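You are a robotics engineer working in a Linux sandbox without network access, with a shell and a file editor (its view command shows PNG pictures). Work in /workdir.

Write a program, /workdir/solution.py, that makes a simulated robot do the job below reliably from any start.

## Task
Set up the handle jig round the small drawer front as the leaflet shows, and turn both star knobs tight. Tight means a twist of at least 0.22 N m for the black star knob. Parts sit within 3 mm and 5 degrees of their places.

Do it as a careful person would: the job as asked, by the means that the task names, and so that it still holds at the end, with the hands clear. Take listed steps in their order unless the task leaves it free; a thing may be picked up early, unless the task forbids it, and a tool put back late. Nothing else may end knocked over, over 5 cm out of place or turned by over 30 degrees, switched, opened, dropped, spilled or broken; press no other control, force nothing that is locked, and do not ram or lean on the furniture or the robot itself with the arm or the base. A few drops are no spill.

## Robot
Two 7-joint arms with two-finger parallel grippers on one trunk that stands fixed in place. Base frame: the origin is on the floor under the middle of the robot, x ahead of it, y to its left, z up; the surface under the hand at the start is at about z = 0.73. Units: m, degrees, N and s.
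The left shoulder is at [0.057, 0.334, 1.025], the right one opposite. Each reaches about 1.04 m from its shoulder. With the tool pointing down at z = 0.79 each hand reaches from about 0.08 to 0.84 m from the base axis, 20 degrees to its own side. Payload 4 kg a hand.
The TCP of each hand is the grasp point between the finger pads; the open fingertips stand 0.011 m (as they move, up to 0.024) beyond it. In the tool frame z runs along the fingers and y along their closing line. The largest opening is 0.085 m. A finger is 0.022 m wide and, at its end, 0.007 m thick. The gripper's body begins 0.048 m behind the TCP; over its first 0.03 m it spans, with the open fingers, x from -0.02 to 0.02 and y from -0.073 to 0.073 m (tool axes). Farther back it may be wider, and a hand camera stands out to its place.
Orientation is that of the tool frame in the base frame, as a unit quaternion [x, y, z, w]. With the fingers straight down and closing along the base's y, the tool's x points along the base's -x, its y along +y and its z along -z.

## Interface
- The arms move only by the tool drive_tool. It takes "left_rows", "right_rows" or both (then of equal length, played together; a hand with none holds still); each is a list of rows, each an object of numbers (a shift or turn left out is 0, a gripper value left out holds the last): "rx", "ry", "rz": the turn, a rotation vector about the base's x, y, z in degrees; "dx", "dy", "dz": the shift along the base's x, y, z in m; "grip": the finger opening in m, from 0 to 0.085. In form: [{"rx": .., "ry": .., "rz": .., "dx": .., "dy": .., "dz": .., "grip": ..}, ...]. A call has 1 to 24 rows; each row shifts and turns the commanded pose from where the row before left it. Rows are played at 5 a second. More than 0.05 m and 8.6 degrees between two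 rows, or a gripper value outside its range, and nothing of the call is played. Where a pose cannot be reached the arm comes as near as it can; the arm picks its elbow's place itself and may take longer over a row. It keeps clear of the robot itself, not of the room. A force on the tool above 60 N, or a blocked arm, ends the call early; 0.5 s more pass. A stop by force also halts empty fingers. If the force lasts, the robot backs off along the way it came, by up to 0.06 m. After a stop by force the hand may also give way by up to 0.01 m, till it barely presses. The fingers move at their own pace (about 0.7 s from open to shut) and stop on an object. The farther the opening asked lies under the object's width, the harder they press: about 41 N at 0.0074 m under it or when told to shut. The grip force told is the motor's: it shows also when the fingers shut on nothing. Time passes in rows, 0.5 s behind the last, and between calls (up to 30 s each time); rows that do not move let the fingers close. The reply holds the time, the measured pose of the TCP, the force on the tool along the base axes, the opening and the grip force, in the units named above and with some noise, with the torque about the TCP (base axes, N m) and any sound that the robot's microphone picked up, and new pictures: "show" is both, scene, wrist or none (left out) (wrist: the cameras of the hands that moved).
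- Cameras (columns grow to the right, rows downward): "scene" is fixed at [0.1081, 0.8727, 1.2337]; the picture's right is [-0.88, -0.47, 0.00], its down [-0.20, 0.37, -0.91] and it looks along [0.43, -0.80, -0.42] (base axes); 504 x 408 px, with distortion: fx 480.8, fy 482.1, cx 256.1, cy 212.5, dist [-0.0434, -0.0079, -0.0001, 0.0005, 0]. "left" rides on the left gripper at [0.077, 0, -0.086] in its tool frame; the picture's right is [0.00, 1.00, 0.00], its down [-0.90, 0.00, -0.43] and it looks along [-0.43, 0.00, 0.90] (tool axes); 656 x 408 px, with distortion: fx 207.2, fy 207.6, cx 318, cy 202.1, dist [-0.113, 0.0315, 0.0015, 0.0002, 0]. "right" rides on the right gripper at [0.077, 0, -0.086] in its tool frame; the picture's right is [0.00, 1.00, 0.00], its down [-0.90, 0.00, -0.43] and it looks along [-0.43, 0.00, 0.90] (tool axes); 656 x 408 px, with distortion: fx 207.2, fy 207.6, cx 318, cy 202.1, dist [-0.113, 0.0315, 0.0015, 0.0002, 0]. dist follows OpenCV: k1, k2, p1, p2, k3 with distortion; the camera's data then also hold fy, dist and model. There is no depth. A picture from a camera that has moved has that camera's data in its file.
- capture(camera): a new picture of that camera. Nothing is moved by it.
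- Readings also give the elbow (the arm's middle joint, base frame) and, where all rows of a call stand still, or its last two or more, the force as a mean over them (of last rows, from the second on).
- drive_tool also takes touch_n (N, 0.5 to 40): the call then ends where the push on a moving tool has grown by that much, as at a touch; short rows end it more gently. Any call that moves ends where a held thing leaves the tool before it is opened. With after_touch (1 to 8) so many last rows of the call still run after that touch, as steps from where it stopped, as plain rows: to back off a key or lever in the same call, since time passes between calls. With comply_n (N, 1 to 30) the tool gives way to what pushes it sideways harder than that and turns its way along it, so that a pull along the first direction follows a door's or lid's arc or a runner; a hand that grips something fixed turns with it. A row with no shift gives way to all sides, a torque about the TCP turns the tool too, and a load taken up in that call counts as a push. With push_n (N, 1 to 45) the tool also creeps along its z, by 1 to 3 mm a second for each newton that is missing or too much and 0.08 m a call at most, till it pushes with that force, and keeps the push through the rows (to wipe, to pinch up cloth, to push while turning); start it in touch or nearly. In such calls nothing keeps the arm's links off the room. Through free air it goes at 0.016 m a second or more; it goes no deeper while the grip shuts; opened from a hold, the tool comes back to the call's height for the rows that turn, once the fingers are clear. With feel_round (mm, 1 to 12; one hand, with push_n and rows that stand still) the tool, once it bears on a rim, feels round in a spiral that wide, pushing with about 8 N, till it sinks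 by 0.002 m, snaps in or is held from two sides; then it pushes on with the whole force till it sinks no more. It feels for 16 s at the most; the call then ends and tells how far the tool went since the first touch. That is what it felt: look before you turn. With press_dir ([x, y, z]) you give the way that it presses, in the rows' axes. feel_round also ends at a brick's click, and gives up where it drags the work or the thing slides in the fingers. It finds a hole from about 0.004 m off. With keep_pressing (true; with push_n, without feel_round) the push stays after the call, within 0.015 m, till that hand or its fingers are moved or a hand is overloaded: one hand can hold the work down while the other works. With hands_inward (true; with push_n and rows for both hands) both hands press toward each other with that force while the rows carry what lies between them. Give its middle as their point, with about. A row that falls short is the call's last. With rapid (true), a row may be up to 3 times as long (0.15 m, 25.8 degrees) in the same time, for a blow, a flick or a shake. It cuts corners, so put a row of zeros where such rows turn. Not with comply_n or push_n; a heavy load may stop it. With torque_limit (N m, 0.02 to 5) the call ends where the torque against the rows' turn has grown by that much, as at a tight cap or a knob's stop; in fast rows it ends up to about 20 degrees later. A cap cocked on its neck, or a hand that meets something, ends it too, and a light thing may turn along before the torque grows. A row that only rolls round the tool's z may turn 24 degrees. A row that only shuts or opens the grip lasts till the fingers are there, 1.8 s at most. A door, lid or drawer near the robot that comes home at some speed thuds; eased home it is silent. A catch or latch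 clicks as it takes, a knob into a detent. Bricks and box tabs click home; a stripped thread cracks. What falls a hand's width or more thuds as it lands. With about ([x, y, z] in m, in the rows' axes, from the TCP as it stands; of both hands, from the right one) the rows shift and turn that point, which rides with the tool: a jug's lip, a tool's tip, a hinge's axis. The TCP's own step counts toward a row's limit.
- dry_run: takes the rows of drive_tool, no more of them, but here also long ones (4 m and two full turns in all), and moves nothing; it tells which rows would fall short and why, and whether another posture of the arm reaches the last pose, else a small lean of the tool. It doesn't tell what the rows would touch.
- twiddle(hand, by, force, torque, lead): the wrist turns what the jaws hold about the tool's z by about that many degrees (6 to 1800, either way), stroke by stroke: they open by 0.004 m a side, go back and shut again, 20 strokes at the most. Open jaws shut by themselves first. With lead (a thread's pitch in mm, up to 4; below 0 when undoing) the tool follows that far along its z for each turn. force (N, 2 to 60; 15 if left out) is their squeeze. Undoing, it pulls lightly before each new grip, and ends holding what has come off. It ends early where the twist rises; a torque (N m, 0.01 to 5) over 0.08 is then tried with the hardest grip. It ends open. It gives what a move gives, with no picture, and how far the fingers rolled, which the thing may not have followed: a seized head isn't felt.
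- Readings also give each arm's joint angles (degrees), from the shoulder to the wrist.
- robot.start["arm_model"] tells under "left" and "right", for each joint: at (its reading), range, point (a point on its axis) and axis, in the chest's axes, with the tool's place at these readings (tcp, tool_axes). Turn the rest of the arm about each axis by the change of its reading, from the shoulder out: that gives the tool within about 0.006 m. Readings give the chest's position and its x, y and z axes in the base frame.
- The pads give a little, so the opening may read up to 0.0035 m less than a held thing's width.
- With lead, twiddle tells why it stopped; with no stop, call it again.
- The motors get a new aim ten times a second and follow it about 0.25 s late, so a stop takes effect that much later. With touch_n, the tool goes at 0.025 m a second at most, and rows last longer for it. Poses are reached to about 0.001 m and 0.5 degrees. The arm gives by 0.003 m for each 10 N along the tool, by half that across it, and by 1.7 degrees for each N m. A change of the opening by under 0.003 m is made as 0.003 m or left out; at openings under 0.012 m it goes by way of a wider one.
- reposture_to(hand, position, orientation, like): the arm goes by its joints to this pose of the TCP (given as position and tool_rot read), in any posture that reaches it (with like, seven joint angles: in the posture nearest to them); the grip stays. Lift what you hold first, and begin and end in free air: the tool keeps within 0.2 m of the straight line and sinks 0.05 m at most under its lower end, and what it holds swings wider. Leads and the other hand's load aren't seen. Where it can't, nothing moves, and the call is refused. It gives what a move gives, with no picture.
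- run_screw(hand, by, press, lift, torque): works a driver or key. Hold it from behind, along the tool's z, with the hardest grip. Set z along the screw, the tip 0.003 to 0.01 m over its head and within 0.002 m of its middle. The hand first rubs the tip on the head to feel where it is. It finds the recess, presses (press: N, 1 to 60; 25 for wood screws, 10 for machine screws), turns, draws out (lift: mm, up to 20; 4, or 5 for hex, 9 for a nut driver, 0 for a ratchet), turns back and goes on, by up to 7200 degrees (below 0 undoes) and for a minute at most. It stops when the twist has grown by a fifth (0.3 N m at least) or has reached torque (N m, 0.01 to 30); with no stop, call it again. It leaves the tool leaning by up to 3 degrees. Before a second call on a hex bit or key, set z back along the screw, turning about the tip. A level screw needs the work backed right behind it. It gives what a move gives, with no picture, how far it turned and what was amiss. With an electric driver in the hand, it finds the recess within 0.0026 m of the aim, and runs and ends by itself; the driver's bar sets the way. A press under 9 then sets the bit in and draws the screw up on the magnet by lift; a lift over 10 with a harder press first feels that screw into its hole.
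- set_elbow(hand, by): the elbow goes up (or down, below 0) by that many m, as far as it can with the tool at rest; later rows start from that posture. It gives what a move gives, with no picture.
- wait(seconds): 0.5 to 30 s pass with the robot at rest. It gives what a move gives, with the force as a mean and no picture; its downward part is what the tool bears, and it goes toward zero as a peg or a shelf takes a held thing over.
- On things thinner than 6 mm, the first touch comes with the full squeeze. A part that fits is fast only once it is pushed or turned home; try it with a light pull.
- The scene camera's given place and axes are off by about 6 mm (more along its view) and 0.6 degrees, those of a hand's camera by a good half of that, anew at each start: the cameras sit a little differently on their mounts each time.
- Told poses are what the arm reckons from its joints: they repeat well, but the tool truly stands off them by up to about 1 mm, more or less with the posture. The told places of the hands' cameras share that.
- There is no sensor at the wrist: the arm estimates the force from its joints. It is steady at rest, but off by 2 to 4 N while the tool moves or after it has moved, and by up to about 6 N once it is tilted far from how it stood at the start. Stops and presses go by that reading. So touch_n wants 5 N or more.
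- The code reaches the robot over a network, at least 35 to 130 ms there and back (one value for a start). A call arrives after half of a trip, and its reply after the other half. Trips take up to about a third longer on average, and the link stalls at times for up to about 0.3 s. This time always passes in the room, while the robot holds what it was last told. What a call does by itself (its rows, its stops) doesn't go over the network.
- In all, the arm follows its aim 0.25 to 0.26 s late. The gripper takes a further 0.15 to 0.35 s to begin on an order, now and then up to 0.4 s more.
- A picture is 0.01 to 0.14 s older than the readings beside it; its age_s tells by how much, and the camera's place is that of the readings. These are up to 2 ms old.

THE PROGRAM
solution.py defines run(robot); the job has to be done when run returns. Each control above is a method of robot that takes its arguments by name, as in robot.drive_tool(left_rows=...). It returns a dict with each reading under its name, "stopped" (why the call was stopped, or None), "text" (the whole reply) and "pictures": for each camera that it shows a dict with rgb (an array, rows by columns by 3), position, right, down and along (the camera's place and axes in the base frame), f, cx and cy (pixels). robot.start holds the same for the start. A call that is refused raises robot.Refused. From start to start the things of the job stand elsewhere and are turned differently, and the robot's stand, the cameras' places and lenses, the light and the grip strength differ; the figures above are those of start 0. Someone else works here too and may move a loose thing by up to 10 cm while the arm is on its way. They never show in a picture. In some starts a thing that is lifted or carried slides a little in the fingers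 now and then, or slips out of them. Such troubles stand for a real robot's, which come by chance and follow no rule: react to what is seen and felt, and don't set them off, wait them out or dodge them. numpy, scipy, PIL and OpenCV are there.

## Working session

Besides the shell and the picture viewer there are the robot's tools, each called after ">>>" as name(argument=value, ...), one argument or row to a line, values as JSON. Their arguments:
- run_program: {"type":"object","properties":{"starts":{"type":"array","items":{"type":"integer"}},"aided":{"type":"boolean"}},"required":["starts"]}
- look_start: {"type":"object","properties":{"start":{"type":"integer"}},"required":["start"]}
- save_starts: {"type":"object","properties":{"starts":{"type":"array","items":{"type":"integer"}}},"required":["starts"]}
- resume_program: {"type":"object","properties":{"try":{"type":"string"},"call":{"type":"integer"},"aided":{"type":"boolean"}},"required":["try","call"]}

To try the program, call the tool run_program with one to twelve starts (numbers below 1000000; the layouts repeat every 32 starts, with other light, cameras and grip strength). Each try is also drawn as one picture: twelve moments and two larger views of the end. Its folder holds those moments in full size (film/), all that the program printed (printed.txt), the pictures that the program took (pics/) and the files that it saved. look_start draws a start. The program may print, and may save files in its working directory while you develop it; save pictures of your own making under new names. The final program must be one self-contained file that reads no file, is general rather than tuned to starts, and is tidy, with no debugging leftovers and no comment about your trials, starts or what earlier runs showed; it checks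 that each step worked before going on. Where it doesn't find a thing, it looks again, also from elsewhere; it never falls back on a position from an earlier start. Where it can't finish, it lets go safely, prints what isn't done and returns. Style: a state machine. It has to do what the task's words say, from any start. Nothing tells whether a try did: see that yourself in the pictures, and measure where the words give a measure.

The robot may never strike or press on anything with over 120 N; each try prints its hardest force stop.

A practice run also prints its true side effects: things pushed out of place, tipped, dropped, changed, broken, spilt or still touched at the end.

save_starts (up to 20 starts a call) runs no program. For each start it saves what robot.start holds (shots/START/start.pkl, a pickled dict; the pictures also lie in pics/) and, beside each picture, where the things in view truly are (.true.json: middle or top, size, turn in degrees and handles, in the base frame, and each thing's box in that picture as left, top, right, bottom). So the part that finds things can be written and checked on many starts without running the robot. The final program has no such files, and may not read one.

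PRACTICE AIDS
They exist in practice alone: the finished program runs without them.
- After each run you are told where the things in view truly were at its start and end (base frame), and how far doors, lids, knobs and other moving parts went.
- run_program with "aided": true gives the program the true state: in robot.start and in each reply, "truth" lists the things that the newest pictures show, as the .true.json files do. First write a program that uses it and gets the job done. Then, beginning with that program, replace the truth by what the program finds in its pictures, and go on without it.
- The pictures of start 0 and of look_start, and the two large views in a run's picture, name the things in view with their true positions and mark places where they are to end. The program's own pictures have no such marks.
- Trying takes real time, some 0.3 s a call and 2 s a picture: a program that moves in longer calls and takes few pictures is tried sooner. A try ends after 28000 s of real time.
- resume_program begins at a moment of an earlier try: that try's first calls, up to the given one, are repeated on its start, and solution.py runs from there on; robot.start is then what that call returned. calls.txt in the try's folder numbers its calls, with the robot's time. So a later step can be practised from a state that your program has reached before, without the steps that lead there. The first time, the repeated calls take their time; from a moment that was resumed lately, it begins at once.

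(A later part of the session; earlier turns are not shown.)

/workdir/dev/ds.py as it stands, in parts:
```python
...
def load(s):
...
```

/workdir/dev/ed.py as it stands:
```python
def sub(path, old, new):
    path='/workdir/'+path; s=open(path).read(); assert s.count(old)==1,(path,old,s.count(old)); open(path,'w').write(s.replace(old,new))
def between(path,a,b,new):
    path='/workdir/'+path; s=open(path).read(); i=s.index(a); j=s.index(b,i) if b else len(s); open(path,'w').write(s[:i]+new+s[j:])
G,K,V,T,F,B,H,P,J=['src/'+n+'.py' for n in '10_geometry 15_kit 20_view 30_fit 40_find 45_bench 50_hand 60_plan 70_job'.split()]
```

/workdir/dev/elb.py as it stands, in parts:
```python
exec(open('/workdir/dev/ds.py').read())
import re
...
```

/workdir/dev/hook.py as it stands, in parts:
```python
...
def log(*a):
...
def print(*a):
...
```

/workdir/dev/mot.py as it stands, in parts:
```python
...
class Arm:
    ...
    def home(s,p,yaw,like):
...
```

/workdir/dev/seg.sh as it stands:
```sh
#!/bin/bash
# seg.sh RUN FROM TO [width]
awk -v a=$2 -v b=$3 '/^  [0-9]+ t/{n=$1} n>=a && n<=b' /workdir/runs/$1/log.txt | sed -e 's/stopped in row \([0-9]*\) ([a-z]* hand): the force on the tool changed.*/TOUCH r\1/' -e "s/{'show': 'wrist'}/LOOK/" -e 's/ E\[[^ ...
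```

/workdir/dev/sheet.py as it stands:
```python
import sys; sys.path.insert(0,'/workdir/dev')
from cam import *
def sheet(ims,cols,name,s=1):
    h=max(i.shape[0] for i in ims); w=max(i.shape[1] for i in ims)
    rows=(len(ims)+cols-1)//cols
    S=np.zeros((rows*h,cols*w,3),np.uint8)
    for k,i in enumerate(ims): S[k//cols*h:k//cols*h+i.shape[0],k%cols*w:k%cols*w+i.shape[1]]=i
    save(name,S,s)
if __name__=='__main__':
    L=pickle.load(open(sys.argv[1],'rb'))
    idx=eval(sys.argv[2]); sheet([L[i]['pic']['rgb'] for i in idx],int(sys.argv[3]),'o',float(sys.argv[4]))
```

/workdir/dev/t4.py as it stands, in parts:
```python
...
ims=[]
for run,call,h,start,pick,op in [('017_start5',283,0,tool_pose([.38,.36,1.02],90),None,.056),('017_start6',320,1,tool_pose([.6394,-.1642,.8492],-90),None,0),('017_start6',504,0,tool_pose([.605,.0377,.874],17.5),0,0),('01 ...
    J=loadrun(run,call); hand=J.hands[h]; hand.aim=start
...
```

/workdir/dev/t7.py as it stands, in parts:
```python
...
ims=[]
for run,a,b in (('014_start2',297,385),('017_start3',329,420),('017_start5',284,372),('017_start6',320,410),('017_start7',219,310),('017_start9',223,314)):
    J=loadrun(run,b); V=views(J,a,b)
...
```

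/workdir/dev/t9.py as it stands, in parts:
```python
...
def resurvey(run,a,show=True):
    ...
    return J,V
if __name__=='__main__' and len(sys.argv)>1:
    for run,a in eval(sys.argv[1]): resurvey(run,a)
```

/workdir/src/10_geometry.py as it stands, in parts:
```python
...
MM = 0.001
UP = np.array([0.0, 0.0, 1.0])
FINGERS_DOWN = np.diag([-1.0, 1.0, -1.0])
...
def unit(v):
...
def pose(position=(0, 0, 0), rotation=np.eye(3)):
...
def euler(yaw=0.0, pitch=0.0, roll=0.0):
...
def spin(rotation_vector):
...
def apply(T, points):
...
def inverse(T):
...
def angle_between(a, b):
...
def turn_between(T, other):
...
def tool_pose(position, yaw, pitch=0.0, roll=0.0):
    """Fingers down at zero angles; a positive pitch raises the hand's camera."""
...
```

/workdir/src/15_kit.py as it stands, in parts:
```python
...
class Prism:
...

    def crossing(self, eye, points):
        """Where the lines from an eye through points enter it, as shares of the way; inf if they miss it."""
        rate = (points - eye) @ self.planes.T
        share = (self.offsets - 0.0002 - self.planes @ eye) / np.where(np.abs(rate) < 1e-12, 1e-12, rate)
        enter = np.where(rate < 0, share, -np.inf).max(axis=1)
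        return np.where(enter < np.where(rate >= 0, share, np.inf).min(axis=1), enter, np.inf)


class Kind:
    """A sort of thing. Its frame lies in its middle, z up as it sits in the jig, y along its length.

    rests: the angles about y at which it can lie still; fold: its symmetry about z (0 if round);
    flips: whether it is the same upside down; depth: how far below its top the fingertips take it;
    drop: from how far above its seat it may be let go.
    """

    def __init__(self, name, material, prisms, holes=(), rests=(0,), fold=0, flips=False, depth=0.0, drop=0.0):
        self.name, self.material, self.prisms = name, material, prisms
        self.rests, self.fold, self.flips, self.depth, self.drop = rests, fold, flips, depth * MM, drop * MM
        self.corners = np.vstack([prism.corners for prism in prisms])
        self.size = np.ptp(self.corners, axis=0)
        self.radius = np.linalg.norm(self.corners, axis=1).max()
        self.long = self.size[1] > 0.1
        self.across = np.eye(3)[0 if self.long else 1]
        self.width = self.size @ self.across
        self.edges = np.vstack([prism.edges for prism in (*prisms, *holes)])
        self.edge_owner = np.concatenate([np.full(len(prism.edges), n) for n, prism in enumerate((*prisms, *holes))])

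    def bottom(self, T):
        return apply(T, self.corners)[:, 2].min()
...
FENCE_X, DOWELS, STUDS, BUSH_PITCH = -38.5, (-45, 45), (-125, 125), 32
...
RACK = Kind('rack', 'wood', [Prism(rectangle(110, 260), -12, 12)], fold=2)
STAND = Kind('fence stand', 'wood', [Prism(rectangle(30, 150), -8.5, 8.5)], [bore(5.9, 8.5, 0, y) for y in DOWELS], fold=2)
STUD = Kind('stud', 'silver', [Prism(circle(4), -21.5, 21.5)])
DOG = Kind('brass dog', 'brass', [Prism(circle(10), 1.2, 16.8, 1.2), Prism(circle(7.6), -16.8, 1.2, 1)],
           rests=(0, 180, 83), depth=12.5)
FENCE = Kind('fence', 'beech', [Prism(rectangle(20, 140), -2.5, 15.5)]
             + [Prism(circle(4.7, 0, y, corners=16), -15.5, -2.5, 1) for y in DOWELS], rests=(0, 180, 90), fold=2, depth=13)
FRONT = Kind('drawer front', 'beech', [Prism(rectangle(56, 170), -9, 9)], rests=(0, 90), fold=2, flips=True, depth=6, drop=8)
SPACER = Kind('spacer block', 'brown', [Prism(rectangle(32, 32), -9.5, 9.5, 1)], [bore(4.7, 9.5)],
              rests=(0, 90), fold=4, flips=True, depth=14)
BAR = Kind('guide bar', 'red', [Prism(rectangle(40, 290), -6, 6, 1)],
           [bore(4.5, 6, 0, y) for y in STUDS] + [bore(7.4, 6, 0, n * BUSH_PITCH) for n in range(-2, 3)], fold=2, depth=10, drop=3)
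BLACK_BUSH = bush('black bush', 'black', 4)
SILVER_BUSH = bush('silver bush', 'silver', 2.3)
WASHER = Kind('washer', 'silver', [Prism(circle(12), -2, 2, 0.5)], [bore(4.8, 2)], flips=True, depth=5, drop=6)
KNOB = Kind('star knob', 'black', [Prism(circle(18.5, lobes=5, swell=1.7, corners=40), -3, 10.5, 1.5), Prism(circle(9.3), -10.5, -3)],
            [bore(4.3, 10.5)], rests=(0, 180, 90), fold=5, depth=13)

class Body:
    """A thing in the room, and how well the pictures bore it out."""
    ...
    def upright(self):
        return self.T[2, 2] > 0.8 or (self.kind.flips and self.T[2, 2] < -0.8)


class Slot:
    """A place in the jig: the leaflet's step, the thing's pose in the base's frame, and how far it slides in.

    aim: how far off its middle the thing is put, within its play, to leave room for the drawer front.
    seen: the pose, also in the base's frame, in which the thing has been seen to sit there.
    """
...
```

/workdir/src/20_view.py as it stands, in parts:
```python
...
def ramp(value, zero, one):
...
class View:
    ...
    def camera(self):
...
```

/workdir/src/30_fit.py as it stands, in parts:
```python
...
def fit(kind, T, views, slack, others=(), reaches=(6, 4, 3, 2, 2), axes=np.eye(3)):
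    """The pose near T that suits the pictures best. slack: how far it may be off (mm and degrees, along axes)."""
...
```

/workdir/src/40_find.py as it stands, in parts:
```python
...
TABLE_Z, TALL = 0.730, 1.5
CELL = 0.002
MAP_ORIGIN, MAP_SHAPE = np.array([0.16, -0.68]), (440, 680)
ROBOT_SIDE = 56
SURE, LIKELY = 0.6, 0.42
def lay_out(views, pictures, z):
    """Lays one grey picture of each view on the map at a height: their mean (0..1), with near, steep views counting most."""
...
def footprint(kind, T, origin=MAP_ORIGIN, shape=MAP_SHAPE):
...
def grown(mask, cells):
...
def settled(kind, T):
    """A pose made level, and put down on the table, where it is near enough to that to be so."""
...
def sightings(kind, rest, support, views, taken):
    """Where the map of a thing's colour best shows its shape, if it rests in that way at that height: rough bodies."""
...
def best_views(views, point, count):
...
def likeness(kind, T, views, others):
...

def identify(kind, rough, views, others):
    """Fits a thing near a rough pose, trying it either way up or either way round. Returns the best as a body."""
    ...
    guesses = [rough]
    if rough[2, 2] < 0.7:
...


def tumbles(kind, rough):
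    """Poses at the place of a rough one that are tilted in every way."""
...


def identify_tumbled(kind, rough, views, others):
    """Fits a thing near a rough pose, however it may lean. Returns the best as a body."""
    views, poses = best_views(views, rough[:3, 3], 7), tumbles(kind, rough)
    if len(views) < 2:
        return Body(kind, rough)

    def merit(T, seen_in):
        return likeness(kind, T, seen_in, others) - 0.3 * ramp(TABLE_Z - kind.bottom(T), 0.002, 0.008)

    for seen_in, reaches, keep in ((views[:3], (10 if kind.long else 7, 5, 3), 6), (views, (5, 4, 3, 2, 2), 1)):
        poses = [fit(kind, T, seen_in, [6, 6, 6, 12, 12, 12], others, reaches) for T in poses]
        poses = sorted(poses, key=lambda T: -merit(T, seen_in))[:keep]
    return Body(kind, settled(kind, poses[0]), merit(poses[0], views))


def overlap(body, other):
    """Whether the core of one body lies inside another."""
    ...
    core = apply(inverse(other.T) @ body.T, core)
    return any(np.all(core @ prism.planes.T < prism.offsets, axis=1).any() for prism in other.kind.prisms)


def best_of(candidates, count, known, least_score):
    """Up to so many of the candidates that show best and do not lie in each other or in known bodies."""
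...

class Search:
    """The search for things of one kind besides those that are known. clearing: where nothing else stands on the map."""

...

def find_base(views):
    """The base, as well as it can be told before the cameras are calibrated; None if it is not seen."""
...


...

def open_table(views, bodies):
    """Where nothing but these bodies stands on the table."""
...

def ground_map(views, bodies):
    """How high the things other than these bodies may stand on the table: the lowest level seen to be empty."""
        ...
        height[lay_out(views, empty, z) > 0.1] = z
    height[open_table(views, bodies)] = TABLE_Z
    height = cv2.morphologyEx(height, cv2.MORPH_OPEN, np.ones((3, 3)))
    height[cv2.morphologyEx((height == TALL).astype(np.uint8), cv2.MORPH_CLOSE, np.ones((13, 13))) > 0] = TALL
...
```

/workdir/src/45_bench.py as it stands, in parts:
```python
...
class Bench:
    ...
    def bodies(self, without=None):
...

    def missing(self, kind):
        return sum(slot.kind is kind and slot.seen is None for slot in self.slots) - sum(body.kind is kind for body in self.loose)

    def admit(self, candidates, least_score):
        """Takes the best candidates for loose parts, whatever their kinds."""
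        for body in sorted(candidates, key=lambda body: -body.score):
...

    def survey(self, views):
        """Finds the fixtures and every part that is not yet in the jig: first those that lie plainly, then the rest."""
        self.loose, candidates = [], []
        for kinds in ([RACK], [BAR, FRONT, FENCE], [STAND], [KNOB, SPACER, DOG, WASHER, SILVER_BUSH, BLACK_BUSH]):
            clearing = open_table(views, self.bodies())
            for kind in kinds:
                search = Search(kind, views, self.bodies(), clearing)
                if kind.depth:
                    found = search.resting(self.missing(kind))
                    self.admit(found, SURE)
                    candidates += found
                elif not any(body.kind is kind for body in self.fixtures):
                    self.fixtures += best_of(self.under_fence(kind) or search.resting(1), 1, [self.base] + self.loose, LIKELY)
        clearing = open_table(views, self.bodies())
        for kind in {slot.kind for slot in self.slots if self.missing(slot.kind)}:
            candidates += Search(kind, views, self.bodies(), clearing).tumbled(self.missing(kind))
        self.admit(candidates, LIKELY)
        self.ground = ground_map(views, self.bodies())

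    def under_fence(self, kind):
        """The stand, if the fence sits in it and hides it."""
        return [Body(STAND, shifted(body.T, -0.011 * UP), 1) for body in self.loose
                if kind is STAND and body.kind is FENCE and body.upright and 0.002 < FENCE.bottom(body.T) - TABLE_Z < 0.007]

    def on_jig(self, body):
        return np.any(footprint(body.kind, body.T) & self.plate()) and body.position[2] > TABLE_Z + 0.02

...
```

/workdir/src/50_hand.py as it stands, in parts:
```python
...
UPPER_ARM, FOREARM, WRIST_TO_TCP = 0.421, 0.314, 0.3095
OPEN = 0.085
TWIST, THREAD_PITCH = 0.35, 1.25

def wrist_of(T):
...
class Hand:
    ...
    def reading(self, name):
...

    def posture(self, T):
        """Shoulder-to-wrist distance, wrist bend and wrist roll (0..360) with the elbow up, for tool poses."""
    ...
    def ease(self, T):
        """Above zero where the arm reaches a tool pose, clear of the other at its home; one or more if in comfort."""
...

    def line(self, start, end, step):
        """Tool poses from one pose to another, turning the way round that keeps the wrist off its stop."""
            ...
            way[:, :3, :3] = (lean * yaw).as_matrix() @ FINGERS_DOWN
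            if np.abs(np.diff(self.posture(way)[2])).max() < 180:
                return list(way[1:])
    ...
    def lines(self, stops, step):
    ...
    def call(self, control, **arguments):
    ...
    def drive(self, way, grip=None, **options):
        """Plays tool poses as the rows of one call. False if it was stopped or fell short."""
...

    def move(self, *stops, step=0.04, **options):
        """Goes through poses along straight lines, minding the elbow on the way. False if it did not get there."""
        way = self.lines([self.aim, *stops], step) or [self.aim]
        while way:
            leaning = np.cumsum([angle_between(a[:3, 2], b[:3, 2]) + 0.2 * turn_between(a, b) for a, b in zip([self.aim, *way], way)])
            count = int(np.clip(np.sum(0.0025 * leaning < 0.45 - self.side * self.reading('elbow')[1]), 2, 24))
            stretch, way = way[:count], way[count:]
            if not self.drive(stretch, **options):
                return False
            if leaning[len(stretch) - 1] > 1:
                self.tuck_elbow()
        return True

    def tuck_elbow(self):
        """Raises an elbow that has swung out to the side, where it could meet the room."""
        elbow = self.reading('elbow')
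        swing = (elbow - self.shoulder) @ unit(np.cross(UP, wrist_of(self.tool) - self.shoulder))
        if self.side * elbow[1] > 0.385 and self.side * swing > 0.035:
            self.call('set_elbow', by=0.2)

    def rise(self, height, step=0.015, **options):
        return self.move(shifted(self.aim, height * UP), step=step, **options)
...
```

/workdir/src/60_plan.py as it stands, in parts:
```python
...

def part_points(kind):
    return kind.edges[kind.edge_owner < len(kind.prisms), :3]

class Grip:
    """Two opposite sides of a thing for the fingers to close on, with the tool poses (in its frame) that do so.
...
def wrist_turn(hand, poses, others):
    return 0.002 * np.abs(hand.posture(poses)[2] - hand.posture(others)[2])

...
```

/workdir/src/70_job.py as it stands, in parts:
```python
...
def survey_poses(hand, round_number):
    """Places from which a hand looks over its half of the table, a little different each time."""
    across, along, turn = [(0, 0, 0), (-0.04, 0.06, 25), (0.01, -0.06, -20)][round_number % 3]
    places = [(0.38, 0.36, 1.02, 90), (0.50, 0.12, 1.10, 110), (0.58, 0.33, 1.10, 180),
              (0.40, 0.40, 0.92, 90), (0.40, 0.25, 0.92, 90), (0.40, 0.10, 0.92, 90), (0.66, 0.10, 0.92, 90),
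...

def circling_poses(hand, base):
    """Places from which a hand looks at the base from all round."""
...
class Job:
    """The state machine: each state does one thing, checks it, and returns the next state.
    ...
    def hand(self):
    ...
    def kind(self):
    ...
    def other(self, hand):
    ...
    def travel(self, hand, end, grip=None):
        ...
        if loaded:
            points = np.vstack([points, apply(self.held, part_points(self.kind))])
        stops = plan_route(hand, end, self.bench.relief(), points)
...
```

```bash
cd /workdir && cp -r src /tmp/src_bak_0330 && cat > /tmp/e.py <<'E'
exec(open('/workdir/dev/ed.py').read())
sub(K,'''    def crossing(self, eye, points):''','''    def distance(self, points):
        """Roughly how far points lie outside it; below zero inside."""
        return (points @ self.planes.T - self.offsets).max(axis=1)

    def crossing(self, eye, points):''')
sub(K,'''    drop: from how far above its seat it may be let go.
''','''    drop: from how far above its seat it may be let go; perch: how high above the table its own support holds it.
''')
sub(K,"depth=0.0, drop=0.0):\n        self.name, self.material, self.prisms = name, material, prisms\n        self.rests, self.fold, self.flips, self.depth, self.drop = rests, fold, flips, depth * MM, drop * MM\n",
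"depth=0.0, drop=0.0, perch=0.0):\n        self.name, self.material, self.prisms, self.holes = name, material, prisms, holes\n        self.rests, self.fold, self.flips = rests, fold, flips\n        self.depth, self.drop, self.perch = depth * MM, drop * MM, perch * MM\n")
sub(K,"for n, prism in enumerate((*prisms, *holes))])\n","for n, prism in enumerate((*prisms, *holes))])\n        self.points = self.edges[self.edge_owner < len(prisms), :3]\n")
sub(K,"fold=2, depth=13)\nFRONT","fold=2, depth=13, perch=4)\nFRONT")
sub(K,"rests=(0, 180, 90), fold=2, depth=13, perch=4)","\n             rests=(0, 180, 90), fold=2, depth=13, perch=4)")
sub(K,"for y in DOWELS], \n","for y in DOWELS],\n")
sub(K,"for n in range(-2, 3)], fold=2, depth=10, drop=3)","for n in range(-2, 3)],\n           fold=2, depth=10, drop=3, perch=6)")
sub(K,"flips=True, depth=5, drop=6)","flips=True, depth=5, drop=6, perch=34)")
sub(K,"rests=(0, 180, 90), fold=5","rests=(0, 180, 90, 35), fold=5")
sub(K,'''        return self.T[2, 2] > 0.8 or (self.kind.flips and self.T[2, 2] < -0.8)
''','''        return self.T[2, 2] > 0.8 or (self.kind.flips and self.T[2, 2] < -0.8)

    def distance(self, points):
        """Roughly how far points lie outside its solid; below zero inside."""
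        local = apply(inverse(self.T), points)
        solid = np.min([prism.distance(local) for prism in self.kind.prisms], axis=0)
        return np.max([solid] + [0.003 - hole.distance(local * [1, 1, 0]) - 0.003 for hole in self.kind.holes], axis=0)
''')
sub(K,"0.003 - hole.distance(local * [1, 1, 0]) - 0.003","-hole.distance(local * [1, 1, 0])")
between(P,"def part_points(kind):","class Grip:","")
sub(J,"part_points(self.kind)","self.kind.points")
between(F,"def identify(kind","def tumbles(",'''def merit(kind, T, views, others):
    """How well a pose suits the pictures, less a share if it sinks into the table or other things, or floats above them."""
    height, points = kind.bottom(T) - TABLE_Z, apply(T, kind.points)
    near = [body for body in others if np.linalg.norm(body.position - T[:3, 3]) < body.kind.radius + kind.radius + 0.01]
    gaps = [body.distance(points).min() for body in near]
    sunk = -min([height] + [gap for gap, body in zip(gaps, near) if kind.long or body.kind is not RACK])
    floats = min([height, abs(height - kind.perch)] + gaps)
    return likeness(kind, T, views, others) - 0.3 * ramp(sunk, 0.002, 0.008) - 0.3 * ramp(floats, 0.003, 0.009)


def identify(kind, rough, views, others):
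    """Fits a thing near a rough pose, trying it either way up or either way round. Returns the best as a body."""
    views, best = best_views(views, rough[:3, 3], 6), Body(kind, rough)
    guesses = [rough]
    if rough[2, 2] < 0.9:
        guesses = [pose(rough[:3, 3], euler(turn) @ rough[:3, :3]) for turn in ((0, 180) if kind.long else range(0, 360, 30))]
    elif 180 in kind.rests:
        guesses.append(rough @ pose(rotation=euler(0, 180)))
    for guess in guesses if views else ():
        T = fit(kind, guess, views, [8, 8, 1.5, 1, 1, 15], others)
        score = merit(kind, T, views, others) if kind.depth else likeness(kind, T, views, others)
        if score > best.score:
            best = Body(kind, settled(kind, T), score)
    return best


''')
between(F,"    def merit(T, seen_in):","def overlap(",'''    for seen_in, reaches, keep in ((views[:3], (10 if kind.long else 7, 5, 3), 6), (views, (5, 4, 3, 2, 2), 1)):
        poses = [fit(kind, T, seen_in, [6, 6, 6, 12, 12, 12], others, reaches) for T in poses]
        poses = sorted(poses, key=lambda T: -merit(kind, T, seen_in, others))[:keep]
    return Body(kind, settled(kind, poses[0]), merit(kind, poses[0], views, others))


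''')
sub(F,"        return Body(kind, rough)\n\n    for seen_in","        return Body(kind, rough)\n    for seen_in")
sub(F,"views, poses = best_views(views, rough[:3, 3], 7), tumbles(kind, rough)","views, poses = best_views(views, rough[:3, 3], 6), tumbles(kind, rough)")
sub(F,"    return any(np.all(core @ prism.planes.T < prism.offsets, axis=1).any() for prism in other.kind.prisms)","    return any(prism.distance(core).min() < 0 for prism in other.kind.prisms)")
E
python /tmp/e.py && sed -n '/^class Search/,/^def find_base/p' src/40_find.py >/dev/null; python - <<'E'
import json,glob,collections
Z=collections.defaultdict(collections.Counter)
for s in range(32):
    T={}
    for f in glob.glob(f'/workdir/shots/{s}/pics/*.true.json'):
        d=json.load(open(f))
        for x in (d if isinstance(d,list) else d.get('things',[])): T[x['name'],tuple(x['centre'])]=x
    for x in T.values(): Z[x['name']][x['centre'][2],x['tilt']]+=1
for k,v in Z.items(): print(k,dict(v))
E
```

```text
brass dog {(0.747, 0): 124, (0.74, 83): 2, (0.747, 6): 1, (0.747, 2): 1}
silver drill bush {(0.741, 0): 59, (0.74, 90): 2, (0.741, 180): 3}
black drill bush {(0.741, 0): 28, (0.741, 180): 2, (0.74, 90): 2}
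small drawer front {(0.739, 0): 32}
dowelled fence {(0.749, 0): 9, (0.746, 0): 23}
red guide bar {(0.746, 0): 31, (0.736, 0): 1}
spacer block {(0.739, 0): 64}
thick washer {(0.766, 0): 64}
black star knob {(0.74, 0): 64}
```

```bash
cd /workdir && cat > /tmp/e.py <<'E'
exec(open('/workdir/dev/ed.py').read())
between(F,"class Search:","def find_base(",'''def in_sight(views, point, ground):
    """The views in which nothing tall stands before a point."""
    def blocked(eye):
        line = np.linspace(point, eye, 40)[4:]
        cells = np.clip((line[line[:, 2] < TABLE_Z + 0.15, :2] - MAP_ORIGIN) / CELL, 0, np.array(MAP_SHAPE) - 1).astype(int)
        return np.sum(ground[cells[:, 0], cells[:, 1]] == TALL) > 1
    return [view for view in views if not blocked(view.camera[:3, 3])]


class Search:
    """The search for things of one kind besides those that are known. ground: the map of what else stands about."""

    def __init__(self, kind, views, known, ground):
        self.kind, self.views, self.known, self.ground = kind, views, known, ground
        self.taken = np.zeros(MAP_SHAPE, np.uint8)
        self.taken[:ROBOT_SIDE - 5] = 1
        for body in known:
            if body.kind.material == kind.material or (body.kind in (RACK, STAND) and kind.material == 'beech'):
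                self.taken |= grown(footprint(body.kind, body.T), 1)

    def stands_free(self, body):
        inner = footprint(body.kind, body.T)
        return np.mean(self.ground[grown(inner, 7) > grown(inner, 3)] < TABLE_Z + MM) > 0.45

    def spots(self, rest, support, count):
        found = islice(sightings(self.kind, rest, TABLE_Z + support, self.views, self.taken), 30)
        return list(islice(filter(self.stands_free, found), count))

    def examine(self, method, T):
        return method(self.kind, T, in_sight(self.views, T[:3, 3], self.ground), self.known)

    def resting(self, count):
        """Candidates that lie level, on the table or on other things; the search ends once enough are sure."""
        kind, candidates = self.kind, []
        supports = dict.fromkeys([kind.perch, 0.0, 0.024, 0.012, 0.042, 0.055] if kind.depth else [0.0])
        for support, rest in product(supports, [rest for rest in kind.rests if rest != 180]):
            if len(best_of(candidates, count, self.known, SURE)) < count:
                candidates += [self.examine(identify, rough.T) for rough in self.spots(rest, support, count + 3)]
        return candidates

    def tumbled(self, count):
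        """Candidates that may lean on other things in any way."""
        places = []
        for rough in sorted((rough for support in np.arange(0, 0.066, 0.008) for rough in self.spots(0, support, count + 2)),
                            key=lambda rough: -rough.score):
            if all(np.linalg.norm((rough.T - T)[:2, 3]) > 0.015 or abs((rough.T - T)[2, 3]) > 0.012 for T in places):
                places.append(rough.T)
        return [self.examine(identify_tumbled, T) for T in places[:count + 3]]


''')
between(F,"def open_table(","def ground_map(","")
sub(F,"    height[open_table(views, bodies)] = TABLE_Z\n","    height[lay_out(views, empty, TABLE_Z + 0.004) > 0.35] = TABLE_Z\n")
between(B,"    def survey(self, views):","    def under_fence(",'''    def survey(self, views):
        """Finds the fixtures and every part that is not yet in the jig: first those that lie plainly, then the rest."""
        self.loose, candidates = [], []
        for kinds in ([RACK], [BAR, FRONT, FENCE], [STAND], [KNOB, SPACER, DOG, WASHER, SILVER_BUSH, BLACK_BUSH]):
            kinds = [kind for kind in kinds if self.missing(kind)]
            self.ground = ground_map(views, self.bodies()) if kinds else self.ground
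            for kind in kinds:
                search = Search(kind, views, self.bodies(), self.ground)
                if kind.depth:
                    found = search.resting(self.missing(kind))
                    self.admit(found, SURE)
                    candidates += found
                else:
                    self.fixtures += best_of(self.under_fence(kind) or search.resting(1), 1, [self.base] + self.loose, LIKELY)
        self.ground = ground_map(views, self.bodies())
        for kind in {slot.kind for slot in self.slots if self.missing(slot.kind)}:
            candidates += Search(kind, views, self.bodies(), self.ground).tumbled(self.missing(kind))
        self.admit(candidates, LIKELY)
        for body in self.loose:
            if body.score < 0.72:
                leaning = identify_tumbled(body.kind, body.T, in_sight(views, body.position, self.ground), self.bodies(without=body))
                if leaning.score > body.score + 0.04:
                    body.T, body.score = leaning.T, leaning.score
        self.ground = ground_map(views, self.bodies())

''')
between(B,"    def missing(self, kind):","    def admit(",'''    def missing(self, kind):
        wanted = sum(slot.kind is kind and slot.seen is None for slot in self.slots) + (kind in (RACK, STAND))
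        return wanted - sum(body.kind is kind for body in self.loose + self.fixtures)

''')
between(J,"    places = [(0.38, 0.36, 1.02, 90)","def circling_poses",'''    places = [(0.38, 0.36, 1.02, 90, 0), (0.50, 0.12, 1.10, 110, 0), (0.58, 0.33, 1.10, 180, 0), (0.40, 0.40, 0.92, 90, 0),
              (0.40, 0.25, 0.92, 90, 0), (0.40, 0.10, 0.92, 90, 0), (0.66, 0.10, 0.92, 90, 0), (0.67, 0.25, 0.92, 90, 0),
              (0.72, 0.40, 0.92, 70, 0), (0.75, 0.39, 0.92, 180, 25), (0.68, 0.34, 0.92, 180, 0), (0.50, 0.25, 0.92, 180, 0),
              (0.33, 0.25, 0.92, 180, 0)]
    poses = [tool_pose([x + across, min(y + along, 0.40) * hand.side, z], (yaw + turn) * hand.side, pitch)
             for x, y, z, yaw, pitch in places]
    return [T for T in poses if hand.ease(T) > 0.1]


''')
E
python /tmp/e.py && cat > /tmp/a.py <<'E'
exec(open('/workdir/dev/t9.py').read())
J=Job(Stub)
for h in J.hands:
    for r in range(3): print(h.name,r,[round(float(h.ease(T)),1) for T in survey_poses(h,r)])
print(survey_poses(J.hands[0],0)[9].round(2))
for a in [('018_start16',2),('018_start17',370),('018_start19',1468)]:
    J,V=resurvey(*a)
t=time.time(); ground_map(V,J.bench.bodies()); print(time.time()-t)
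E
python /tmp/a.py
```

```text
left 0 [3.3, 2.2, 1.9, 2.3, 2.3, 2.5, 1.8, 2.7, 1.2, 1.5, 2.5, 2.7, 2.1]
left 1 [3.5, 2.6, 2.2, 2.1, 2.1, 2.2, 3.6, 3.5, 2.4, 1.5, 3.7, 2.5, 1.3]
left 2 [2.9, 1.8, 1.7, 2.3, 2.4, 2.7, 0.8, 2.0, 0.9, 1.9, 2.2, 2.8, 2.2]
right 0 [3.3, 2.2, 1.9, 2.3, 2.3, 2.5, 1.8, 2.7, 1.2, 1.5, 2.5, 2.7, 2.1]
right 1 [3.5, 2.6, 2.2, 2.1, 2.1, 2.2, 3.6, 3.5, 2.4, 1.5, 3.7, 2.5, 1.3]
right 2 [2.9, 1.8, 1.7, 2.3, 2.4, 2.7, 0.8, 2.0, 0.9, 1.9, 2.2, 2.8, 2.2]
[[ 0.91 -0.    0.42  0.75]
 [-0.   -1.   -0.    0.39]
 [ 0.42  0.   -0.91  0.92]
 [ 0.    0.    0.    1.  ]]
018_start16 2 14s missing [] ['rack', 'stand'] []
018_start17 370 12s missing [] ['rack', 'stand'] ['fence 0.69 err [0.2 1.7 0.5] tilt 180/180', 'silver bush 0.77 err [-0.8  0.9  0.5] tilt 180/180']
018_start19 1468 5s missing [] ['rack', 'stand'] ['star knob 0.80 err [-0.5  0.5 -0.1] tilt 35/35']
0.5917742252349854
```

```bash
cd /workdir && cat > dev/t10.py <<'E'
exec(open('/workdir/dev/t9.py').read().split("if __name__")[0])
part,of=int(sys.argv[1]),int(sys.argv[2]); jobs=[]
for pat in sys.argv[3:]:
  for f in sorted(glob.glob(f'/workdir/runs/{pat}*/dev.pkl')):
    D=pickle.load(open(f,'rb')); ks=list(D['states'])
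    jobs+=[(f.split('/')[-2],k[0]) for k in ks if k[1]=='survey' and any(c[0]>k[0] and c[1]=='choose' for c in ks)]
for j in jobs[part::of]:
    try: resurvey(*j)
    except Exception as e: print(j,'ERR',repr(e))
    sys.stdout.flush()
E
(OMP_NUM_THREADS=1 python dev/t10.py 0 2 017 018 > /tmp/s0.txt 2>&1 &) ; OMP_NUM_THREADS=1 python dev/t10.py 1 2 017 018 > /tmp/s1.txt 2>&1; sleep 20; sort /tmp/s0.txt /tmp/s1.txt | sed "s/missing \[\] \['rack', 'stand'\]/ok/" | cut -c1-230
```

```text
Still running in the background as job /tmp/bash_jobs.1000/26c3df8d5f1b (pid 5126).
```

```bash
cd /workdir && dev/seg.sh 018_start19 808 860 200 | head -90; grep -n "^!!" runs/018_start19/log.txt | head -40
```

```text
 808 t1416 l 6 [506.1 219.7 815.1] [ 4. 14.1 163.8] F[-1.3 0.4 2.3] g27.8 
 809 t1417 l 1 LOOK [506.2 219.8 814.8] [ 4.2 14.1 163.8] F[-2.2 0.6 2. ] g27.8 
 > refresh True 0.67 [502.9 220.9 741.6] [ 179.9 0. -180. ]
 plan left silver bush cost 3.70 pick [505.7 219.9 770.2] [ 5. 14.1 160.5] open 13/29 goal [487.7 -25.8 856.5] [-26. -61. 94.] slot False drop 0.0
 plan right silver bush cost 3.70 pick [477.7 -49.9 855.6] [ 84.9 -35.3 38.5] open 20/34 goal [589.1 124.4 786. ] [29.6 -0. 0.1] slot True drop 0.0
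== grasp @809 660s
 > plan_route 3 z815
 810 t1419 l 1 [505.6 219.7 814.8] [ 5.1 13.9 160.6] F[-2.4 0. 2.9] g27.8 
 811 t1422 l 12 {'touch_n': 7.0} [505.5 220.4 770.2] [ 5.1 14.1 160.7] F[-2.3 1.9 3.6] g27.8 
 812 t1424 l 2 [505.5 220.4 770.3] [ 5.1 14.1 160.6] F[-2.3 1.9 3.9] g14.1 
 813 t1426 l 7 {'touch_n': 20} [505. 220.3 800.1] [ 5.1 14.1 160.7] F[-1.8 0.5 1.4] g14.1 
 814 t1426 l 1 LOOK [505.1 220.3 800.4] [ 4.9 14. 160.7] F[-1.6 0.5 1.5] g14.1 
 > fit_held silver bush 0.63 moved [-0.5 0.2 0.3] [ 0. -0. 0.] at [502.3 221.3 772. ] [ -19.2 -0.2 -179.9]
== carry @814 664s
 > plan_route 3 z860
 815 t1431 l 20 [499.7 10.3 858.5] [-61.7 36.3 93.4] F[-4.4 4.1 0.6] g14.1 
 816 t1433 l set_elbow {'by': 0.2} [499.6 10. 858.8] [-61.7 36.3 93.4] F[-2.8 3.7 2.2] g14.1 left hand out of reach, approached as far as the arm can: row 1
 817 t1433 l 1 [500.1 0.2 859.1] [-64.8 37.7 89.8] F[-2.9 4.4 -0.4] g14.1 
== hand_over @817 667s
 818 t1434 l 1 LOOK [499.8 0.3 859.1] [-64.8 37.7 89.8] F[-3.3 4.3 -0.8] g14.1 
 > fit_held silver bush 0.62 moved [-1.3 -1.3 0.1] [-0. -0.1 -0.1] at [486.2 -26.5 855.5] [-26.2 -61.1 94. ]
 819 t1436 r 2 [ 378.6 -359.5 1019.2] [ 0. -0. -89.9] F[ 0.9 -1.1 0.1] g34.8 
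 > plan_route 3 z852
 820 t1440 r 14 [ 399.6 -286.4 969. ] [ 25.1 -10.5 -159.1] F[ 1. -2.2 0.9] g34.8 
 821 t1443 r 12 [ 418. -224.2 926. ] [ 46.9 -19.7 142.1] F[ 1.2 -2.2 0.6] g34.8 
 822 t1444 r 5 [ 424.7 -197.9 907.8] [ 56.2 -23.2 117.3] F[ 0. -2.8 1.6] g34.8 
 823 t1445 r 2 [ 428.7 -188.4 900.8] [ 59.6 -24.8 107.5] F[ 0.5 -1.9 -0.2] g34.8 
 824 t1447 r 2 [ 430.7 -178.9 894.1] [ 62.9 -26.6 97.6] F[ 1. -1.9 0.8] g34.8 
 825 t1448 r 2 [ 434.5 -167.6 886.3] [ 66.5 -28.2 87.8] F[ 1.1 -3.9 1.1] g34.8 
 826 t1449 r 2 [ 437.2 -155.8 881.1] [ 70.6 -29.4 78.1] F[ 0.4 -2.9 0.5] g34.8 
 827 t1450 r set_elbow {'by': 0.2} [ 437.1 -155.8 881.1] [ 70.6 -29.4 78.1] F[ 0.4 -3. 0.4] g34.8 right hand out of reach, approached as far as the arm can: row 1
 828 t1451 r 2 [ 437.2 -141.5 877.3] [ 73.6 -29.2 71.3] F[ 1.6 -2. 0. ] g34.8 stopped in row 2 (right hand): the arm was blocked (upper arm on something outside); the commanded pose is now the measure
 > plan_route 3 z1020
 829 t1452 r 2 [ 436. -156.4 884.1] [ 69.7 -28.5 80.6] F[ 0.6 -2.7 0.2] g34.8 
 830 t1453 r set_elbow {'by': 0.2} [ 436.1 -156.3 884.2] [ 69.8 -28.4 80.6] F[ 0.6 -2.7 0.1] g34.8 right hand out of reach, approached as far as the arm can: row 1
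 831 t1454 r 2 [ 431.5 -163.9 892. ] [ 66.3 -26.2 91.5] F[ 1.3 -1.5 -0.2] g34.8 
 832 t1454 r 2 [ 428.1 -174.5 898.8] [ 62.6 -24.8 101.3] F[ 1.8 -0.8 0.2] g34.8 
 833 t1455 r 2 [ 425.9 -185.2 906.1] [ 59.1 -23.3 111.1] F[ 0.9 -1.4 0.3] g34.8 
 834 t1456 r 2 [ 422.4 -196.6 912.4] [ 55.2 -21.9 121.3] F[ 1.8 -1.9 -1. ] g34.8 
 835 t1457 r 2 [ 420.1 -207.7 920.2] [ 51.6 -20.5 131. ] F[ 1.7 -2.1 0.5] g34.8 
 836 t1459 r 4 [ 414.7 -228.9 934.8] [ 44.2 -17.7 150.9] F[ 1.1 -1.2 0.3] g34.8 
 837 t1461 r 7 [ 404.7 -267.1 959.8] [ 31.3 -12.3 -174.5] F[ 0.5 -2. 0.2] g34.8 
 838 t1463 r 11 [ 388.6 -327.6 998.5] [ 11. -4.6 -119.8] F[ 1.4 -0.9 -0.6] g34.8 
 839 t1465 r 6 [ 380.4 -360.9 1020.4] [ -0.2 0. -90.2] F[ 1. -1.2 0.4] g34.8 
 840 t1467 r 2 [ 380.2 -360.3 1020.2] [ -0.2 0. -90.2] F[ 0.5 -1.4 0.6] g84.7 
== recover @840 680s
 841 t1469 l wait {'seconds': 1.5} [499.8 0.1 858.8] [-64.8 37.7 89.8] F[-4.3 3.8 2. ] g14.1 
 > plan_route 3 z802
 842 t1471 l 8 [470.9 0.9 837.6] [-38.4 28.6 116.8] F[-3.5 3.1 2.3] g14.1 
 843 t1474 l 13 [424.7 -0. 802.7] [ 5.1 14.3 160.5] F[-2.6 -0.7 1.8] g14.1 
 844 t1477 l 19 {'touch_n': 7.0} [423.7 -0. 770. ] [ 5.1 14.3 160.4] F[-1.7 2.2 4.2] g14.1 TOUCH r11
 845 t1478 l 2 [423.7 -0.1 770. ] [ 5.1 14.3 160.4] F[-1.6 1.9 3.8] g24.8 
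 846 t1480 l 4 [424.1 0.2 815.1] [ 5. 14.3 160.4] F[-1.1 1.1 0.7] g24.8 
!! The silver bush was not held as it should be.
== survey @846 685s
 > plan_route 3 z1020
 847 t1483 l 13 [ 380.5 359.3 1019.8] [-0.2 0.1 90.3] F[-1.8 0.2 2.5] g24.8 
 848 t1486 l 2 [ 379.4 360.1 1020. ] [-0.3 -0. 90.3] F[-1. -1.3 3.2] g85.1 
 849 t1488 l reposture_to [ 379.4 360.1 1019.9] [-0.2 0.1 90.3] F[-0.9 -0.2 2.8] g85.1 
 850 t1488 l 1 [ 380.6 359.9 1020. ] [ 0.2 0.1 89.8] F[-1.8 -0.8 3.1] g85.1 
 851 t1489 l 1 LOOK [ 380.7 359.9 1020. ] [ 0.2 0.1 89.8] F[-1.7 -0.8 3. ] g85.1 
 852 t1492 l 7 [ 500.6 120.2 1100.1] [ 0.4 0.1 109.6] F[-0.1 -1.7 1.1] g85.1 
 853 t1494 l 1 LOOK [ 500.5 119.6 1100.1] [ 0.4 0.1 109.6] F[ 0.5 -1.4 2.1] g85.1 
 854 t1496 l 11 [ 580.4 330.4 1099.6] [ 0. 0.2 180. ] F[-0.2 1.1 0.8] g85.1 
 855 t1497 l 1 LOOK [ 580.3 330.1 1099.7] [ 0.1 0.2 179.9] F[0.5 0.2 2. ] g85.1 
 856 t1500 l 13 [399.4 399.7 920.9] [-0. -0.3 89.7] F[-1.2 -0.1 2.2] g85.1 
 857 t1501 l 1 LOOK [399.6 399.8 920.7] [-0. -0.2 89.8] F[-1.6 -0.6 1.5] g85.1 
 858 t1502 l 4 [400.1 249.6 920.2] [ 0.2 -0.2 89.8] F[-1.7 0.3 1. ] g85.1 
 859 t1503 l 1 LOOK [399.9 249.9 920. ] [-0. -0.2 89.8] F[-1.2 -0.1 0.5] g85.1 
 860 t1504 l 4 [399.7 99.9 920.1] [ 0.1 -0.2 89.8] F[-0.5 -0.2 1.1] g85.1 
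169:!! INJECTED brass dog [558.9  78.6 807.9]
176:!! The brass dog was not held as it should be.
421:!! INJECTED fence [ 602.9 -203.9  794.8]
428:!! The fence was not held as it should be.
621:!! INJECTED spacer block [ 651.1 -146.3  788.6]
628:!! The spacer block was not held as it should be.
869:!! INJECTED black bush [615.1 348.  818.8]
876:!! The black bush was not held as it should be.
1037:!! INJECTED silver bush [546.4 154.9 832.1]
1044:!! The silver bush was not held as it should be.
1240:!! The silver bush was not held as it should be.
1377:!! The silver bush was not held as it should be.
1517:!! The silver bush was not held as it should be.
1695:!! The silver bush was not held as it should be.
1852:!! INJECTED washer [651.1 231.8 824.9]
1859:!! The washer was not held as it should be.
2051:!! INJECTED star knob [ 760.3 -287.7  789.7]
2058:!! The star knob was not held as it should be.
2187:!! The star knob did not go in.
2202:!! The star knob did not go in.
2217:!! The star knob did not go in.
2225:!! The star knob was not held as it should be.
```

```bash
cd /workdir && cat > /tmp/e.py <<'E'
exec(open('/workdir/dev/ed.py').read())
between(H,"    def posture(self, T):","    def line(self",'''    def forearm(self, T):
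        """The way that the forearm points at tool poses, with the elbow as high as it goes."""
        span = wrist_of(T) - self.shoulder
        length, line = np.linalg.norm(span, axis=-1, keepdims=True), unit(span)
        cosine = np.clip((length ** 2 + FOREARM ** 2 - UPPER_ARM ** 2) / (2 * length * FOREARM), -1, 1)
        return line * cosine - unit(UP - line * line[..., 2:]) * np.sqrt(1 - cosine ** 2)

    def roll(self, T):
        """How far the wrist is rolled from its stop (0..360) at tool poses."""
        hinge = np.cross(self.forearm(T), T[..., :3, 2])
        return self.side * np.degrees(np.arctan2(-np.sum(hinge * T[..., :3, 0], -1), np.sum(hinge * T[..., :3, 1], -1))) % 360

    def elbow_room(self, T):
        """How much farther out to the side the raised elbow may go at tool poses."""
        return ELBOW_REACH[self.name] - self.side * (wrist_of(T) - FOREARM * self.forearm(T))[..., 1]

    def ease(self, T):
        """Above zero where the arm reaches a tool pose, clear of the other at its home; one or more if in comfort."""
        length = np.linalg.norm(wrist_of(T) - self.shoulder, axis=-1)
        bend, roll = angle_between(self.forearm(T), T[..., :3, 2]), self.roll(T)
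        apart = np.minimum(*(np.linalg.norm(point[..., :2] - self.home[:2, 3] * [1, -1], axis=-1)
                             for point in (T[..., :3, 3], wrist_of(T))))
        return np.min([(0.729 - length) / 0.03, (length - 0.27) / 0.03, (bend - 16) / 15, (112 - bend) / 10,
                       (roll - 18) / 20, (342 - roll) / 20, (apart - 0.22) / 0.05, (self.elbow_room(T) - 0.04) / 0.03], axis=0)

''')
sub(H,"np.diff(self.posture(way)[2])","np.diff(self.roll(way))")
sub(P,"np.abs(hand.posture(poses)[2] - hand.posture(others)[2])","np.abs(hand.roll(poses) - hand.roll(others))")
sub(H,"OPEN = 0.085\n","ELBOW_REACH = {'left': 0.6, 'right': 0.46}\nOPEN = 0.085\n")
between(H,"    def move(self","    def rise(",'''    def move(self, *stops, step=0.04, **options):
        """Goes through poses along straight lines, minding the elbow on the way. False if it did not get there."""
        way = self.lines([self.aim, *stops], step) or [self.aim]
        while way:
            leaning = np.cumsum([angle_between(a[:3, 2], b[:3, 2]) + 0.2 * turn_between(a, b) for a, b in zip([self.aim, *way], way)])
            safe = max(self.elbow_swing(), 0) + 0.005 * leaning < self.elbow_room(np.array(way))
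            count = int(np.clip(np.sum(np.cumprod(safe | (leaning < 3))), 2, 24))
            stretch, way = way[:count], way[count:]
            if not self.drive(stretch, **options):
                return False
            if leaning[len(stretch) - 1] > 3 and self.elbow_swing() > np.clip(self.elbow_room(self.tool) - 0.075, 0.02, 0.08):
                self.call('set_elbow', by=0.2)
        return True

    def elbow_swing(self):
        """How far the elbow has swung out to the side from its highest place, toward where it could meet the room."""
        return self.side * self.reading('elbow')[1] + self.elbow_room(self.tool) - ELBOW_REACH[self.name]

''')
E
python /tmp/e.py; cat > /tmp/a.py <<'E'
exec(open('/workdir/dev/ds.py').read())
import re
J=Job(Stub)
pat=re.compile(r'^  (\d+) t\d+ ([lr]) (\S+) .*?\[([^\]]*)\] \[([^\]]*)\] F\[.*E\[([^\]]*)\](.*)')
def rows(run):
    for l in open(f'/workdir/runs/{run}/log.txt'):
        m=pat.match(re.sub(r'\{.*\}','',l))
        if m:
            p=np.array(m[4].split(),float)/1e3; a=np.array(m[5].split(),float)
            T=pose(p,spin(np.radians([a[0],a[1],0]))@euler(a[2])@FINGERS_DOWN)
            yield int(m[1]),J.hands[m[2]=='r'],m[3],T,np.array(m[6].split(),float)/1e3,m[7]
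for n,h,c,T,E,rest in rows('018_start19'):
    if 815<=n<=830 or 'blocked' in rest: print(n,h.name,c,E,(wrist_of(T)-FOREARM*h.forearm(T)).round(3),round(float(h.ease(T)),2),rest[:60])
S=[]
for run in ['018_start10','018_start13','018_start15','017_start8','017_start6']:
    for n,h,c,T,E,rest in rows(run):
        if h.name=='right': S.append((h.side*E[1],h.elbow_room(T),h.side*E[1]+h.elbow_room(T)-0.46,c=='set_elbow',c=='reposture_to'))
S=np.array(S); print(np.percentile(S[:,:3],[0,5,50,95,99,100],axis=0)); print('after set_elbow',np.percentile(S[S[:,3]>0,2],[0,50,100]),'reposture',np.percentile(S[S[:,4]>0,2],[0,50,100]))
E
python /tmp/a.py
```

```text
815 left 20 [0.452 0.405 1.158] [0.444 0.287 1.193] 2.11   
816 left set_elbow [0.449 0.349 1.184] [0.443 0.286 1.193] 2.11   left hand out of reach, approached as far as the arm can: 
817 left 1 [0.455 0.353 1.166] [0.449 0.283 1.179] 1.92   
818 left 1 [0.455 0.353 1.166] [0.449 0.283 1.179] 1.92   
819 right 2 [ 0.087 -0.342  1.445] [ 0.088 -0.333  1.445] 2.91   
820 right 14 [ 0.109 -0.352  1.442] [ 0.112 -0.346  1.442] 2.47   
821 right 12 [ 0.208 -0.405  1.411] [ 0.214 -0.397  1.411] 0.76   
822 right 5 [ 0.273 -0.442  1.37 ] [ 0.281 -0.429  1.37 ] -0.31   
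823 right 2 [ 0.299 -0.456  1.348] [ 0.307 -0.44   1.347] -0.67   
824 right 2 [ 0.323 -0.471  1.322] [ 0.333 -0.45   1.322] -1.0   
825 right 2 [ 0.346 -0.484  1.29 ] [ 0.36  -0.456  1.292] -1.21   
826 right 2 [ 0.367 -0.496  1.258] [ 0.385 -0.459  1.26 ] -1.29   
827 right set_elbow [ 0.367 -0.496  1.258] [ 0.385 -0.459  1.26 ] -1.29   right hand out of reach, approached as far as the arm can:
828 right 2 [ 0.383 -0.499  1.235] [ 0.402 -0.451  1.239] -1.04  stopped in row 2 (right hand): the arm was blocked (upper a
829 right 2 [ 0.362 -0.491  1.269] [ 0.378 -0.455  1.271] -1.17   
830 right set_elbow [ 0.362 -0.491  1.269] [ 0.378 -0.455  1.271] -1.17   right hand out of reach, approached as far as the arm can:
1057 right 24 [ 0.444 -0.447  1.153] [ 0.419 -0.271  1.236] 1.94  stopped in row 23 (right hand): the arm was blocked (upper 
[[ 0.007   0.0655 -0.1333]
 [ 0.085   0.1085 -0.0711]
 [ 0.263   0.2134  0.0082]
 [ 0.3735  0.362   0.0547]
 [ 0.4015  0.3808  0.0906]
 [ 0.439   0.4073  0.1234]]
after set_elbow [0.0192 0.0381 0.0621] reposture [0.0043 0.0064 0.0082]
```

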